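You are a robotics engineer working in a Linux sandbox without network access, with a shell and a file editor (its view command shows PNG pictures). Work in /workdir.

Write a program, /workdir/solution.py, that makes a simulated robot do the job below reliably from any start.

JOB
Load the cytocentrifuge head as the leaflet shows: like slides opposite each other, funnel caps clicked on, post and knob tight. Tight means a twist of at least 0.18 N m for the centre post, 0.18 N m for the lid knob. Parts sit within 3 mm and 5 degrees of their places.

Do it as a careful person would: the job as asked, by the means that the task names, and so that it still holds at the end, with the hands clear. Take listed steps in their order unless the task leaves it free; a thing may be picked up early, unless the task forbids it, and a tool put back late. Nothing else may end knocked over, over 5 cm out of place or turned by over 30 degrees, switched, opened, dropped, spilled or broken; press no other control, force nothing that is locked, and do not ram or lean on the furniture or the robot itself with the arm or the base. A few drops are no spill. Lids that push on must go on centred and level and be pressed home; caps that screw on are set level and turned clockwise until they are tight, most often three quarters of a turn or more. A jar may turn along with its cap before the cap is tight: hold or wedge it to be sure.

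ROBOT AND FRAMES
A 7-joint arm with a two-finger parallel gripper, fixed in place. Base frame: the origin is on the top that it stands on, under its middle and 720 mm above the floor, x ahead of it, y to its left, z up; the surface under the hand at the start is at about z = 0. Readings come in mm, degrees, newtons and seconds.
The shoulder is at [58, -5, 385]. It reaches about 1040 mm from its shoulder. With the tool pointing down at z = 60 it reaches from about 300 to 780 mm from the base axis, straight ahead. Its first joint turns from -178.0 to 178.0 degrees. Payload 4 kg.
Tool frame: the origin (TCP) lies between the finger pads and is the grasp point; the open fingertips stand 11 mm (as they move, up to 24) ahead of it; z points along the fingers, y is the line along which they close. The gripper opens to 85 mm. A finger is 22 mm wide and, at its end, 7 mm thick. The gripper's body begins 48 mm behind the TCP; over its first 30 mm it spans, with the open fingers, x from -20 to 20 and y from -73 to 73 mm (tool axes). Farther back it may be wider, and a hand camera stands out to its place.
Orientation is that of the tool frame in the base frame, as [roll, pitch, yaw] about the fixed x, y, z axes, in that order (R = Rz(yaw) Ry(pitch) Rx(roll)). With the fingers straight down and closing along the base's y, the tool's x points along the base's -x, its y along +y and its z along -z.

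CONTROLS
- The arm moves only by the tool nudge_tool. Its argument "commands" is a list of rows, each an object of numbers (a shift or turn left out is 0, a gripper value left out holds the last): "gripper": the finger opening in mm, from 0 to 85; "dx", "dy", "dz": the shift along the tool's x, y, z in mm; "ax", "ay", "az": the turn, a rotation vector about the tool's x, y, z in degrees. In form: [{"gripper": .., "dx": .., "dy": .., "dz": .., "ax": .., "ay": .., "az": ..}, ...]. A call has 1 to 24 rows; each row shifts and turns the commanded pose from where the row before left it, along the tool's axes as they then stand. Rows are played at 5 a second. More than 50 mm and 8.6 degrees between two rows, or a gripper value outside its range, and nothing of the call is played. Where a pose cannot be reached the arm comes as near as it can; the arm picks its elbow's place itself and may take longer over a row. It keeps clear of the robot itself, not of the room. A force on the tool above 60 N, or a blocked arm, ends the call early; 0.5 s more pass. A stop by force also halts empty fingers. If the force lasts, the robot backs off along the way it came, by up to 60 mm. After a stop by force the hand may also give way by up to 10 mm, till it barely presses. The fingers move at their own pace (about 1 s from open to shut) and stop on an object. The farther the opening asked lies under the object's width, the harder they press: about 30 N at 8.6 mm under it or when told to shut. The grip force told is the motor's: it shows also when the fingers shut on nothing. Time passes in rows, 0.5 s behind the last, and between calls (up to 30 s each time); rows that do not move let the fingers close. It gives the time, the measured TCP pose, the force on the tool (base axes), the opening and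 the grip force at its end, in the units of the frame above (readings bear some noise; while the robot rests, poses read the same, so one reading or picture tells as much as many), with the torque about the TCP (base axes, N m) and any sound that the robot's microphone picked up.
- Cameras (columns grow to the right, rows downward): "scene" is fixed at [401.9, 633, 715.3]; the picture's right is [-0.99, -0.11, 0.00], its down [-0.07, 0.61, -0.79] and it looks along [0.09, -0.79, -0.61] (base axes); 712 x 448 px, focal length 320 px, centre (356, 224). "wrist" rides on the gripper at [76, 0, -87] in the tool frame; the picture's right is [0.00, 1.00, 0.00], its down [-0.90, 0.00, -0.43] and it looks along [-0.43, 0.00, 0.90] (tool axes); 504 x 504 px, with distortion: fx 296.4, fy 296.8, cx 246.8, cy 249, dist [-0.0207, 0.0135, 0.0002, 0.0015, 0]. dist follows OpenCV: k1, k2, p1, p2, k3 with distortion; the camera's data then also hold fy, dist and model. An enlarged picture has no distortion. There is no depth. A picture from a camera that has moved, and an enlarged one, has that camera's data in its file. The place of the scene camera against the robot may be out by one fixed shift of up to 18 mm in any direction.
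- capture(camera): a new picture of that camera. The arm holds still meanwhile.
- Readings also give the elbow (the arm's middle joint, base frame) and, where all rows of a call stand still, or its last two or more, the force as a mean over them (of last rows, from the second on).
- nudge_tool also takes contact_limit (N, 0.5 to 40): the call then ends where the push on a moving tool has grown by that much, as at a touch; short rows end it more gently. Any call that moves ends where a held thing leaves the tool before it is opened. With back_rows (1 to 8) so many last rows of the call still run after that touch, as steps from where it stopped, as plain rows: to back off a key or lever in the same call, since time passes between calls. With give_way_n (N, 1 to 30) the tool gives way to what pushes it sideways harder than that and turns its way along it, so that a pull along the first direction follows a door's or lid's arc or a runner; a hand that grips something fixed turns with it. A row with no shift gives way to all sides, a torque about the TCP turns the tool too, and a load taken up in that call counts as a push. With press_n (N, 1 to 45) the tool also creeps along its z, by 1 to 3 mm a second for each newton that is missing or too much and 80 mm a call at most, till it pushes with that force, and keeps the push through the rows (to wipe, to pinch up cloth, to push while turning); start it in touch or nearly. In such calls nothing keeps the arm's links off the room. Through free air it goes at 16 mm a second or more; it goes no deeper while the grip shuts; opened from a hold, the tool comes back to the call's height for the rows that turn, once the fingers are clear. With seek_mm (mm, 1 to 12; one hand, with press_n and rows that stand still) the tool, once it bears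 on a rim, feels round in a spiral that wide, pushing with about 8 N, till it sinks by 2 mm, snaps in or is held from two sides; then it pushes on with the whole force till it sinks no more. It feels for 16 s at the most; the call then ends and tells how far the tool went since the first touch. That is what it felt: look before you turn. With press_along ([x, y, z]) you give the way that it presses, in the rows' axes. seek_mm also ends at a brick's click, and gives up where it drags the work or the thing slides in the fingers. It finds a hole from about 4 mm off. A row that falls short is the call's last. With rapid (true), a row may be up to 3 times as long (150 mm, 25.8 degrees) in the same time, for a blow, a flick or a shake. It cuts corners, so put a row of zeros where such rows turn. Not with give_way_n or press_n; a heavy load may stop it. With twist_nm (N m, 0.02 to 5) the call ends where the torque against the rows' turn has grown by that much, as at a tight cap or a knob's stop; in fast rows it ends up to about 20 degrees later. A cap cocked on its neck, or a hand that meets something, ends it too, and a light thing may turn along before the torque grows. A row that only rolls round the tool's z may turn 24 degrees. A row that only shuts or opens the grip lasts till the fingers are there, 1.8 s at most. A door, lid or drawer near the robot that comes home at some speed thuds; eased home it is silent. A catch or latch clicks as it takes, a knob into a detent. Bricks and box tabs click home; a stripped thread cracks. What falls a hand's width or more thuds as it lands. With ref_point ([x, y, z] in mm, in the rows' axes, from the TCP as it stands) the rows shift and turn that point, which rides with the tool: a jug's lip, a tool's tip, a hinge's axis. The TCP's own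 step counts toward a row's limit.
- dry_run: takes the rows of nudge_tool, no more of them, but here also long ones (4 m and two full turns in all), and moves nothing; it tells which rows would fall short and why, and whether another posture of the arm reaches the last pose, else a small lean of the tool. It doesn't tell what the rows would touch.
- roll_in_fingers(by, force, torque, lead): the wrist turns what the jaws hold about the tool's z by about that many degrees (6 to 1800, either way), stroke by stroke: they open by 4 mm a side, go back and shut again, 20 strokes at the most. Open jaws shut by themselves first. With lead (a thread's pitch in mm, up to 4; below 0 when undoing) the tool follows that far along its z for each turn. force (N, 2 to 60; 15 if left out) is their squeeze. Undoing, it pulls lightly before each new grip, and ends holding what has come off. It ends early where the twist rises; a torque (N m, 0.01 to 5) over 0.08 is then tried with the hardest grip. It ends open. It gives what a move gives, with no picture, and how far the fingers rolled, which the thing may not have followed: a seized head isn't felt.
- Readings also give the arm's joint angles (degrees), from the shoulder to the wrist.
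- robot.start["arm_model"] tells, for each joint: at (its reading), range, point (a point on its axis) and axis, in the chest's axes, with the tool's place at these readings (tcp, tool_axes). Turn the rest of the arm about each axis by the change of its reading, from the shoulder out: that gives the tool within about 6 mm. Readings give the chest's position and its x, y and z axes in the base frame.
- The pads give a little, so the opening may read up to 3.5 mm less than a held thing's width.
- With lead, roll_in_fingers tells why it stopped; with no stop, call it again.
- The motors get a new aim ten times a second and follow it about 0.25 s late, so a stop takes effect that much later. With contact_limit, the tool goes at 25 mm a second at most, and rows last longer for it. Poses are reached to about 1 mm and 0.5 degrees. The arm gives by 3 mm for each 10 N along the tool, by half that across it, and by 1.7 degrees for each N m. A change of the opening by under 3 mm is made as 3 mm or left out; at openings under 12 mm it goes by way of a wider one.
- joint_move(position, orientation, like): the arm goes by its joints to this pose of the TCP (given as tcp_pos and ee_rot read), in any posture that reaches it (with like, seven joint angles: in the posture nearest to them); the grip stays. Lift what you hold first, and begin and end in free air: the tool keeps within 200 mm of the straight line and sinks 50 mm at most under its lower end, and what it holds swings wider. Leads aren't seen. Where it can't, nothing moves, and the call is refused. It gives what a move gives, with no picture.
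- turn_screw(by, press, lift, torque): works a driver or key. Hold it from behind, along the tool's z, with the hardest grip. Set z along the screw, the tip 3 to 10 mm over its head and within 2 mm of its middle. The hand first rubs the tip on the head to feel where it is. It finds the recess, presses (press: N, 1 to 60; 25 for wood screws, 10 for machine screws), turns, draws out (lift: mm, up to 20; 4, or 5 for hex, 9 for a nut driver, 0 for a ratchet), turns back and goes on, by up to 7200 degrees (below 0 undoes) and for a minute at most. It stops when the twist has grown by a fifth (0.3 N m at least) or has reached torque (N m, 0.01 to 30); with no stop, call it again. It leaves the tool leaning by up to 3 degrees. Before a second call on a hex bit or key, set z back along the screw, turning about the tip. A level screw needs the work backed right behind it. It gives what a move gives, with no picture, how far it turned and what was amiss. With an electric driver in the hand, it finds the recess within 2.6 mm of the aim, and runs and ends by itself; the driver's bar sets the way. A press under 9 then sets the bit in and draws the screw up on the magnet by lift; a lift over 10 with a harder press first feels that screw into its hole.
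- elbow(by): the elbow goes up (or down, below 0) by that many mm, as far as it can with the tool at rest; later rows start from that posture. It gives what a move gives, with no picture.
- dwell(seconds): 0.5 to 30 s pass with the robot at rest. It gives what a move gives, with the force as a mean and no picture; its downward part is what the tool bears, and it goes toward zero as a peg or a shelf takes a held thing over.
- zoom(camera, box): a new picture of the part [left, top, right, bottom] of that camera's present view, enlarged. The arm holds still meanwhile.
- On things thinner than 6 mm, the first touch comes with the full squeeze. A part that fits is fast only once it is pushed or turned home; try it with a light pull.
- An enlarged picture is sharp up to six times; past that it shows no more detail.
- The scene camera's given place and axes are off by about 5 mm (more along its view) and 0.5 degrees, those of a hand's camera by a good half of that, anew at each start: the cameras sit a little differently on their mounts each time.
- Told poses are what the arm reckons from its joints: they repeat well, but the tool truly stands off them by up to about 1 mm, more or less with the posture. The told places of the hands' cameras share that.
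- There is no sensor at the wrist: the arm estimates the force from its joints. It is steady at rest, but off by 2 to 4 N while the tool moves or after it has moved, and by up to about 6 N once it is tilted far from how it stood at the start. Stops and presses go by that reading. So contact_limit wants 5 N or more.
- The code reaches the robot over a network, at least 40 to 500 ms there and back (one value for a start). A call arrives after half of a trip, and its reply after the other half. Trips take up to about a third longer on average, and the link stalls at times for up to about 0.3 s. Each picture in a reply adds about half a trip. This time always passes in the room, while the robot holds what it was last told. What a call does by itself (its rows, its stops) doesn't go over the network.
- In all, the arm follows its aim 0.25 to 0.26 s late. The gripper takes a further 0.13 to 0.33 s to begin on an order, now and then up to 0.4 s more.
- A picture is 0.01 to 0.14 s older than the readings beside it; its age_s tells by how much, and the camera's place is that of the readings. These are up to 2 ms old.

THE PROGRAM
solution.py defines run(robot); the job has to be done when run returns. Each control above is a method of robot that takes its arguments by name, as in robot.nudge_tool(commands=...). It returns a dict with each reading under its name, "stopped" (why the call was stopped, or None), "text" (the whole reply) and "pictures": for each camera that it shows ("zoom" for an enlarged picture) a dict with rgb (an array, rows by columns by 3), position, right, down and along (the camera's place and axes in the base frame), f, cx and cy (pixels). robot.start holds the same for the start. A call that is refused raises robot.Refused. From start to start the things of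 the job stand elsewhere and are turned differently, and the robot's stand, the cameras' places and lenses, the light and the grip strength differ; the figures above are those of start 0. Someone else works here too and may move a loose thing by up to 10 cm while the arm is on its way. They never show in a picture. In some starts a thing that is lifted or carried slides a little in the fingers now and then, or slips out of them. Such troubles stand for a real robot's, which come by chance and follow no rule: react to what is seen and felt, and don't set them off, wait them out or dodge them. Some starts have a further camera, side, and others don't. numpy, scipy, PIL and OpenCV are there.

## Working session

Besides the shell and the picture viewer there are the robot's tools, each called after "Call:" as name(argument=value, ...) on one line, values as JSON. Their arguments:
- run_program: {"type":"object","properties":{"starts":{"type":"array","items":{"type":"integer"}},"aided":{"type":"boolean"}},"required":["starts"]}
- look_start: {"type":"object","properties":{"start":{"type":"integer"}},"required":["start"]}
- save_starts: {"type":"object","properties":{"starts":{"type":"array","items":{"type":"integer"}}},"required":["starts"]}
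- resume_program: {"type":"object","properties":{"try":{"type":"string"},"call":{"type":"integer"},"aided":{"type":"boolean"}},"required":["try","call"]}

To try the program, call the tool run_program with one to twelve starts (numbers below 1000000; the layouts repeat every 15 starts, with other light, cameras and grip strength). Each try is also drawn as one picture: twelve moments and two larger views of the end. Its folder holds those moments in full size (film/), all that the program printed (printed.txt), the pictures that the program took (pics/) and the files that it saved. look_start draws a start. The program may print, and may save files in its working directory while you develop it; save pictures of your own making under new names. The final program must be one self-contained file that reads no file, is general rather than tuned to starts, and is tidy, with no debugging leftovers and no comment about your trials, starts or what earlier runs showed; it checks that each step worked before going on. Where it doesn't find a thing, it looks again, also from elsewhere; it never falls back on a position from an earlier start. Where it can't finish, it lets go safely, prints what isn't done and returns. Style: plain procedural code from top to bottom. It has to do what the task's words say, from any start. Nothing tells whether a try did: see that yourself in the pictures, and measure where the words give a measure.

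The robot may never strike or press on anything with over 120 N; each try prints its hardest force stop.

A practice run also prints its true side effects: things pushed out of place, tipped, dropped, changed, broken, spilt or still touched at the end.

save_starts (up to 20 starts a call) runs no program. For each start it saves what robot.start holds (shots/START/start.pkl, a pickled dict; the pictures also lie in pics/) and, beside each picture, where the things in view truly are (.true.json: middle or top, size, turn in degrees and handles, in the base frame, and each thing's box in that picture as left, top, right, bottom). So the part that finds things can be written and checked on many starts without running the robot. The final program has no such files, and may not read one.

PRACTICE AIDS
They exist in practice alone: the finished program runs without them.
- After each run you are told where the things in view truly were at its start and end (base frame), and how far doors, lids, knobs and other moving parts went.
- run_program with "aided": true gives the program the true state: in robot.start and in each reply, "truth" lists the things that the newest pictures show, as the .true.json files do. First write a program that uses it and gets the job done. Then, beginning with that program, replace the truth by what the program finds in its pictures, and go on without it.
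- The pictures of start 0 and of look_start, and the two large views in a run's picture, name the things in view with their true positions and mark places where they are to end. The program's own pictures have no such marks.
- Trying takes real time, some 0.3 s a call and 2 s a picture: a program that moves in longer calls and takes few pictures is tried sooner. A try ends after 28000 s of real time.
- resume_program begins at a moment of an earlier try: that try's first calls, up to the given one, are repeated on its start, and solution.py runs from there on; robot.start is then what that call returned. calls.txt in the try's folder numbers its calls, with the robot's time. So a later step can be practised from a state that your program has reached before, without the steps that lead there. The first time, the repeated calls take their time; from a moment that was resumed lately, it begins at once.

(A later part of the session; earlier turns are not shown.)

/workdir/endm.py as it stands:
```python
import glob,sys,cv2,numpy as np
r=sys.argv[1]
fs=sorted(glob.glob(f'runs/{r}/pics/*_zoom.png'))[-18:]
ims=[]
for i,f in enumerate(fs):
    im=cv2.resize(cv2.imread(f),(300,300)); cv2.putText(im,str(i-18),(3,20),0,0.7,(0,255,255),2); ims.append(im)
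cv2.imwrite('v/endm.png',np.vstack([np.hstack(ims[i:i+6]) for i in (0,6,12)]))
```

View /workdir/v/endm.png

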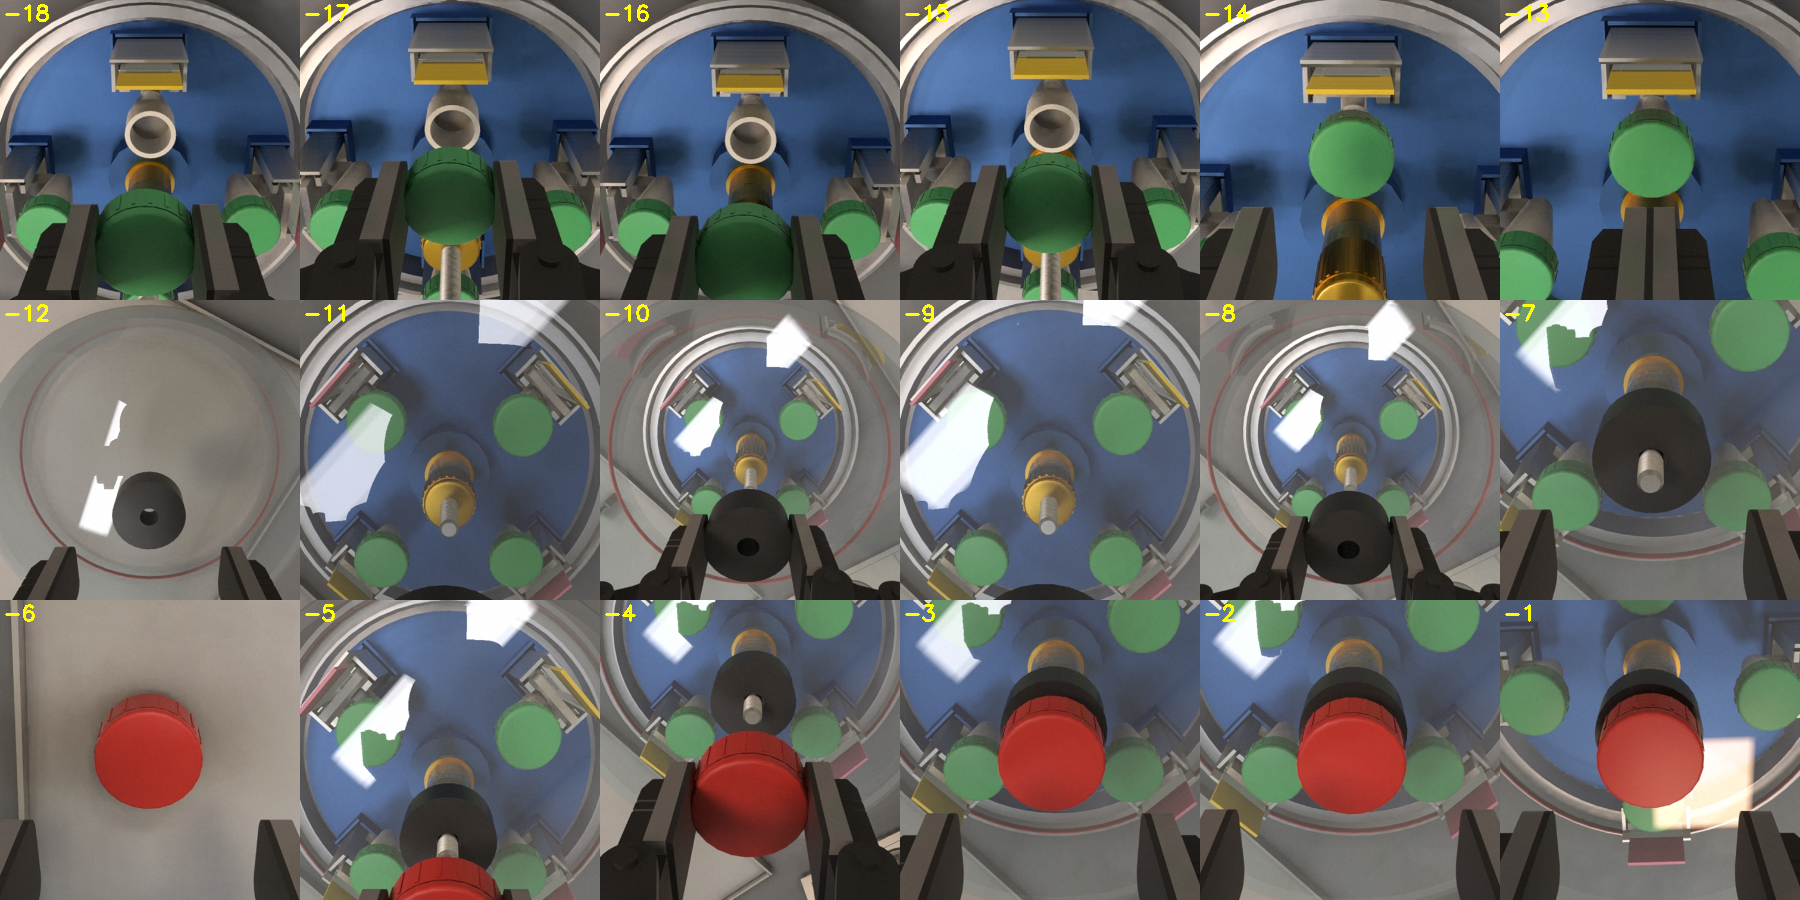

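```bash
cd /workdir && cat > endm2.py <<'E'
import glob,sys,cv2,numpy as np
for part,starts in enumerate((range(90,95),range(95,100))):
    cols=[]
    for s in starts:
        fs=sorted(glob.glob(f'runs/048_start{s}/pics/*_zoom.png')); col=[]
        for i in (-9,-4,-1):
            im=cv2.resize(cv2.imread(fs[i]),(390,390)); cv2.putText(im,f'{s} {i}',(3,20),0,0.7,(0,255,255),2); col.append(im)
        cols.append(np.vstack(col))
    cv2.imwrite(f'v/end{part}.png',np.hstack(cols))
E
python3 endm2.py; for s in 90 91 92 93 94 95 96 97 98 99; do echo $s $(grep roll_in runs/048_start$s/calls.txt | awk '{print $1":"$2}'); done; grep -h "roll_in_fingers" runs/047_start*/log.txt | sed 's/.*J \[[^]]*\]//' | sort | uniq -c | cut -c1-330 | head -30
```

```text
90 87:246.3 88:273.5 441:976.4 442:1004.0
91 116:295.8 117:322.9 489:1099.1 490:1127.5
92 95:278.7 96:305.2 550:1460.3 551:1490.5
93 133:318.4 134:345.8 518:1110.7 519:1138.6
94 90:289.2 91:318.4 512:1302.8 513:1331.8
95 87:256.5 88:284.9 456:1064.6 457:1092.8
96 88:248.6 89:275.5 441:991.2 442:1019.2
97 89:270.3 90:307.1 468:1145.4 469:1173.8
98 100:282.9 101:309.9 516:1177.1 517:1205.5
99 100:277.9 101:306.2 496:1198.9 497:1228.0
      2   fingers rolled: 920.0
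      5   fingers rolled: 930.0
      5   fingers rolled: 940.0
      2  the twist at the wrist rose to the torque asked for fingers rolled: 135.0
      1  the twist at the wrist rose to the torque asked for fingers rolled: 140.0
      1  the twist at the wrist rose to the torque asked for fingers rolled: 141.0
      1  the twist at the wrist rose to the torque asked for fingers rolled: 142.0
      4  the twist at the wrist rose to the torque asked for fingers rolled: 143.0
      1  the twist at the wrist rose to the torque asked for fingers rolled: 178.0
      1  the twist at the wrist rose to the torque asked for fingers rolled: 180.0
      1  the twist at the wrist rose to the torque asked for fingers rolled: 181.0
```

View /workdir/v/end0.png

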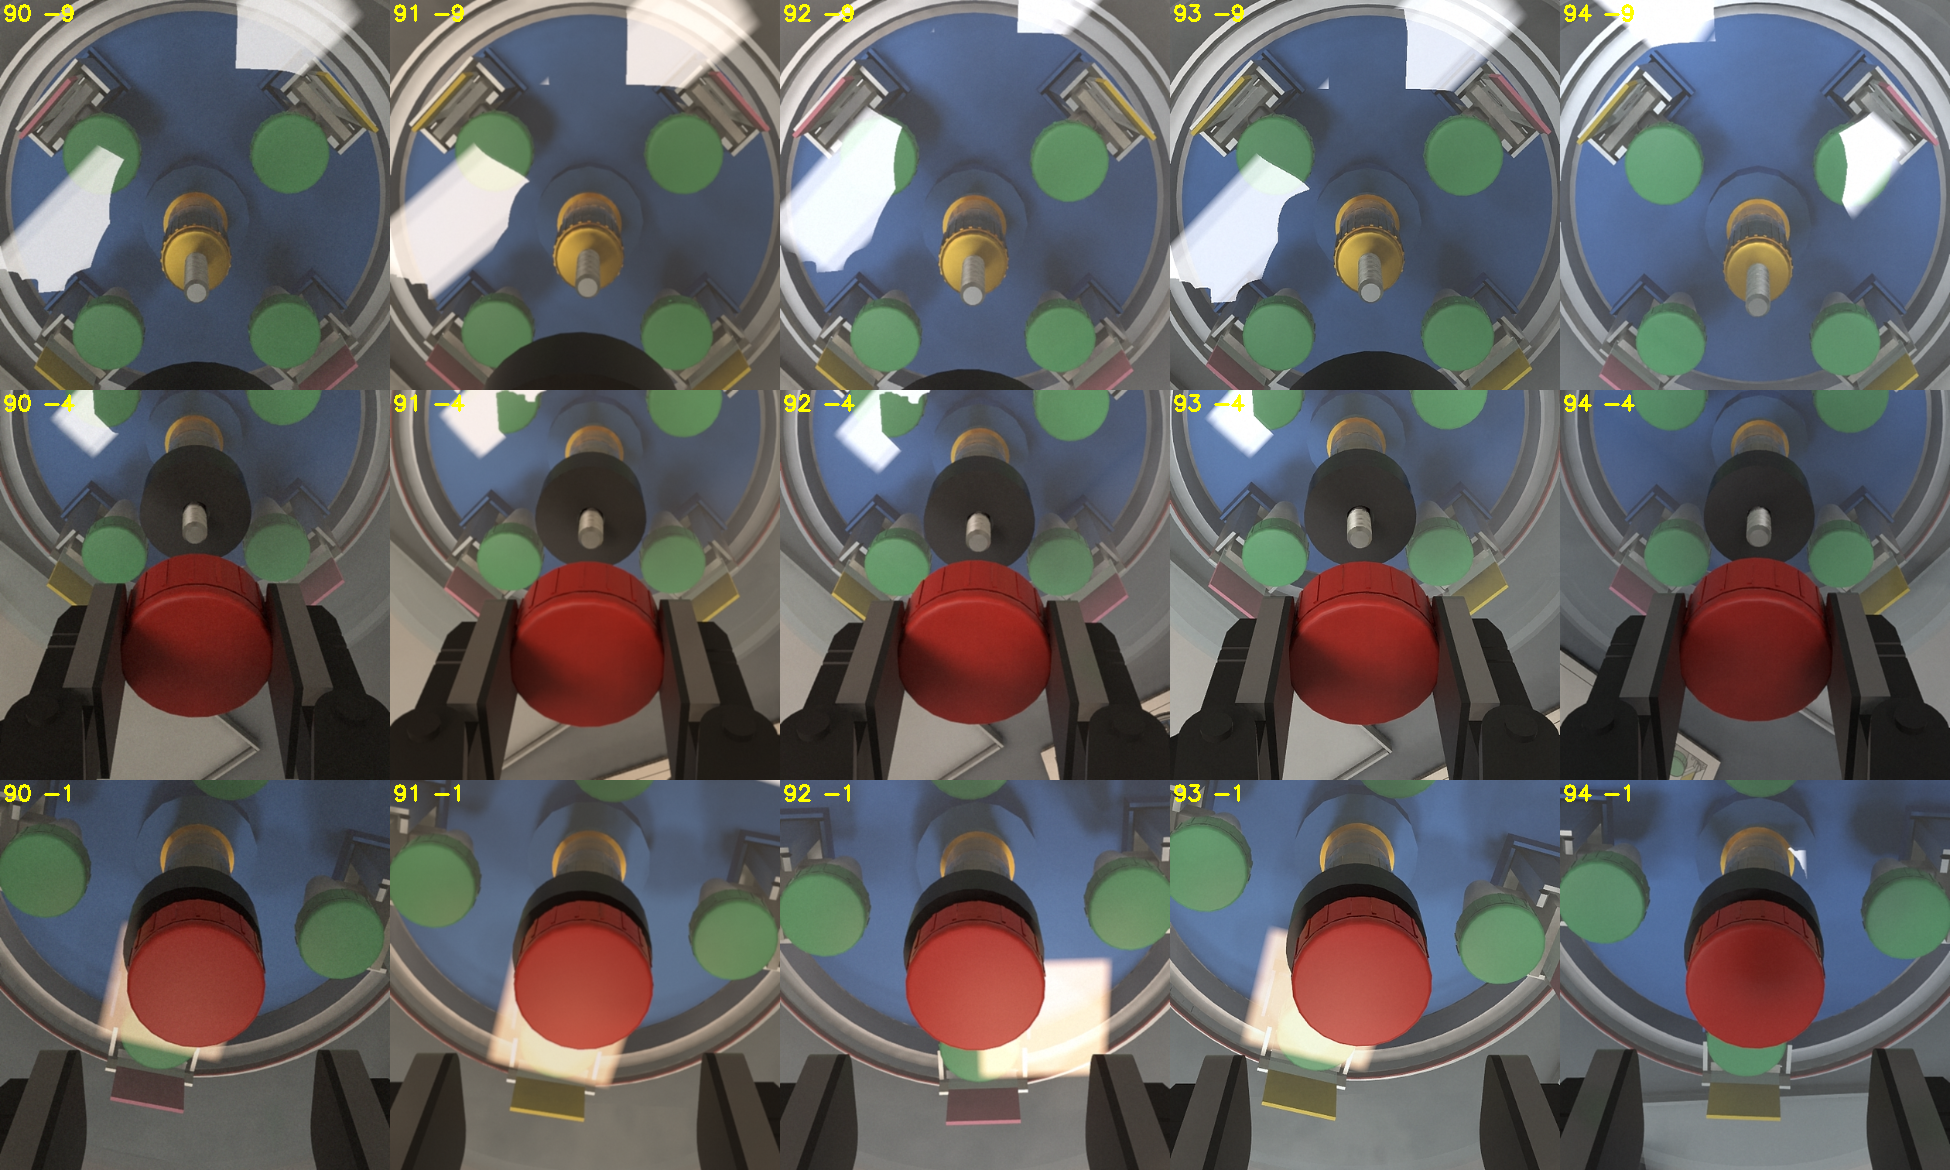

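View /workdir/v/end1.png

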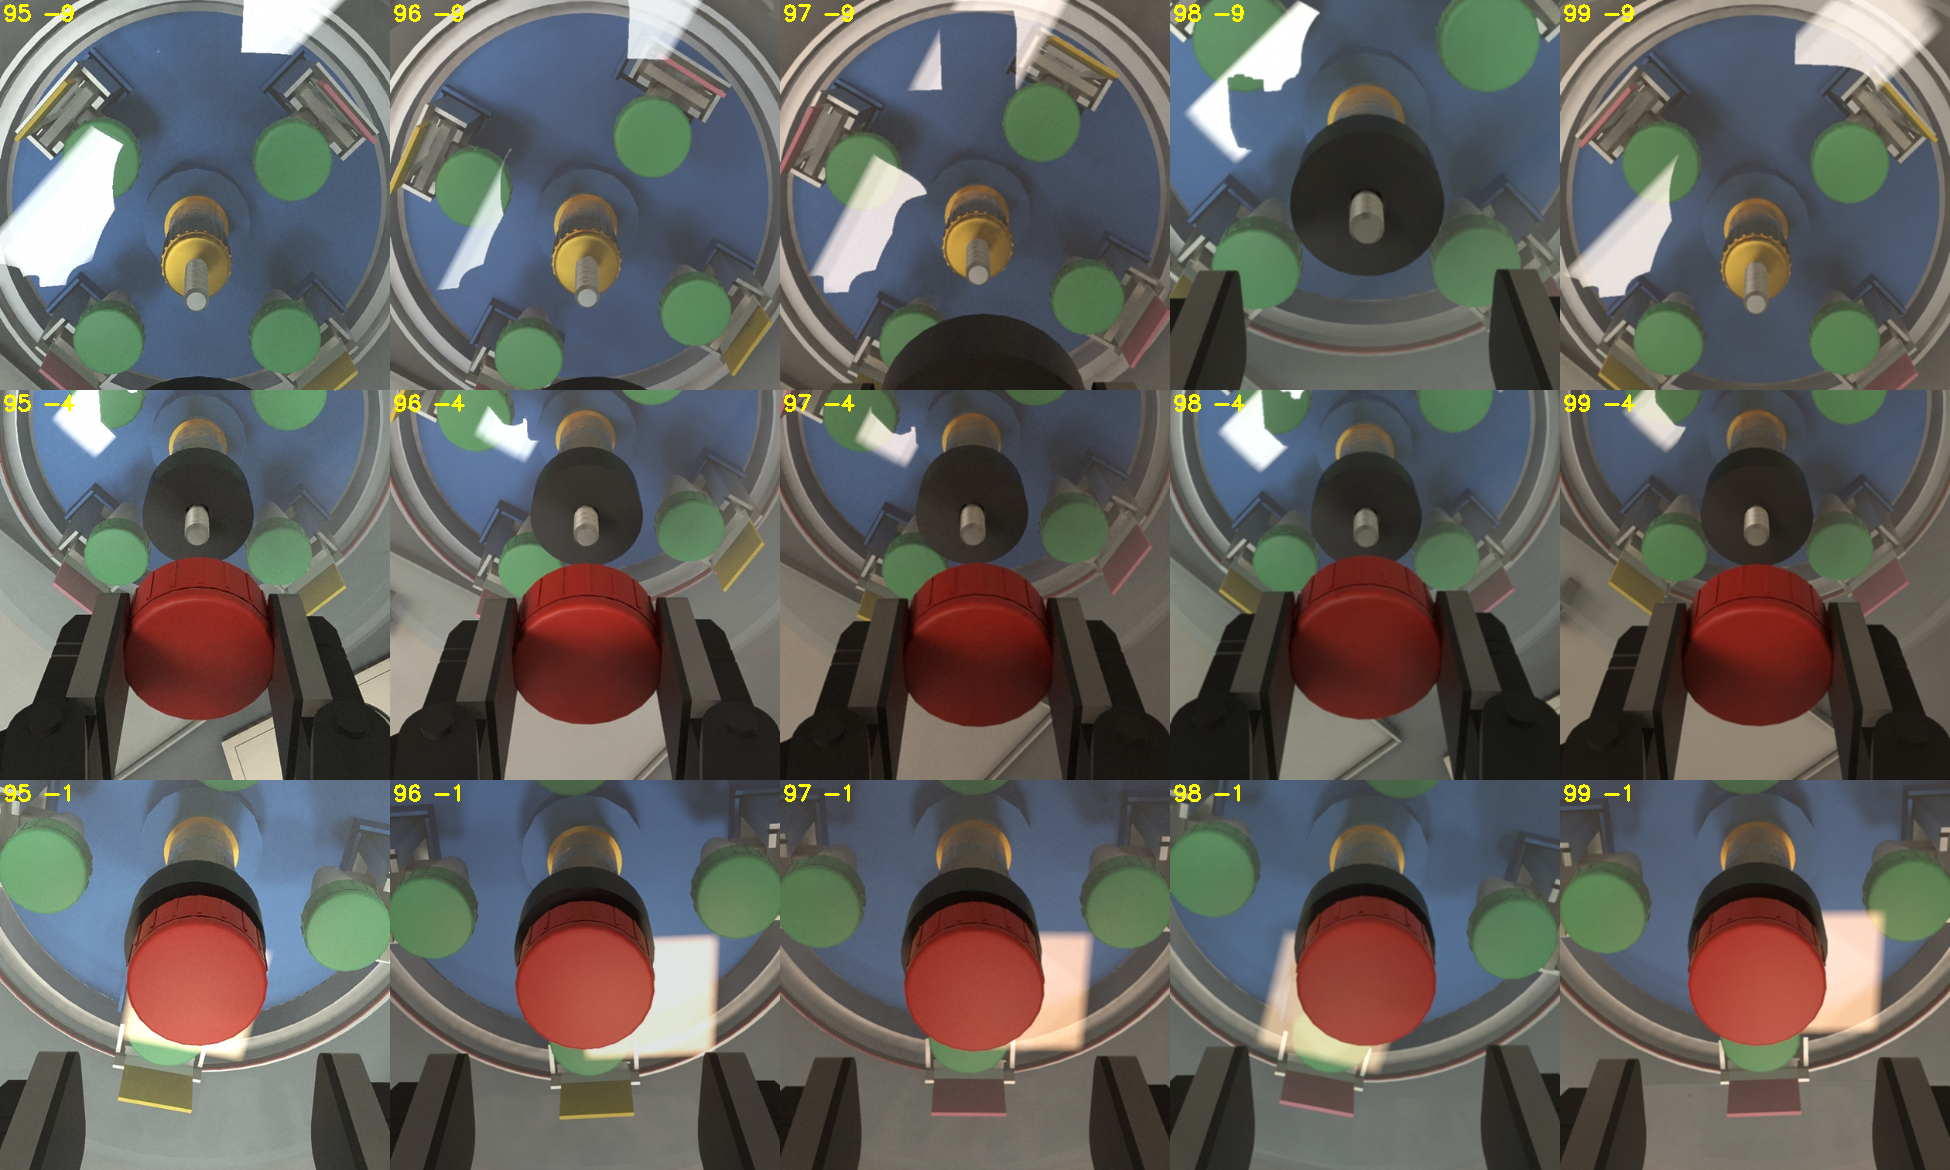

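```bash
cd /workdir && python3 endm.py 048_start98
```

```text
(no output)
```

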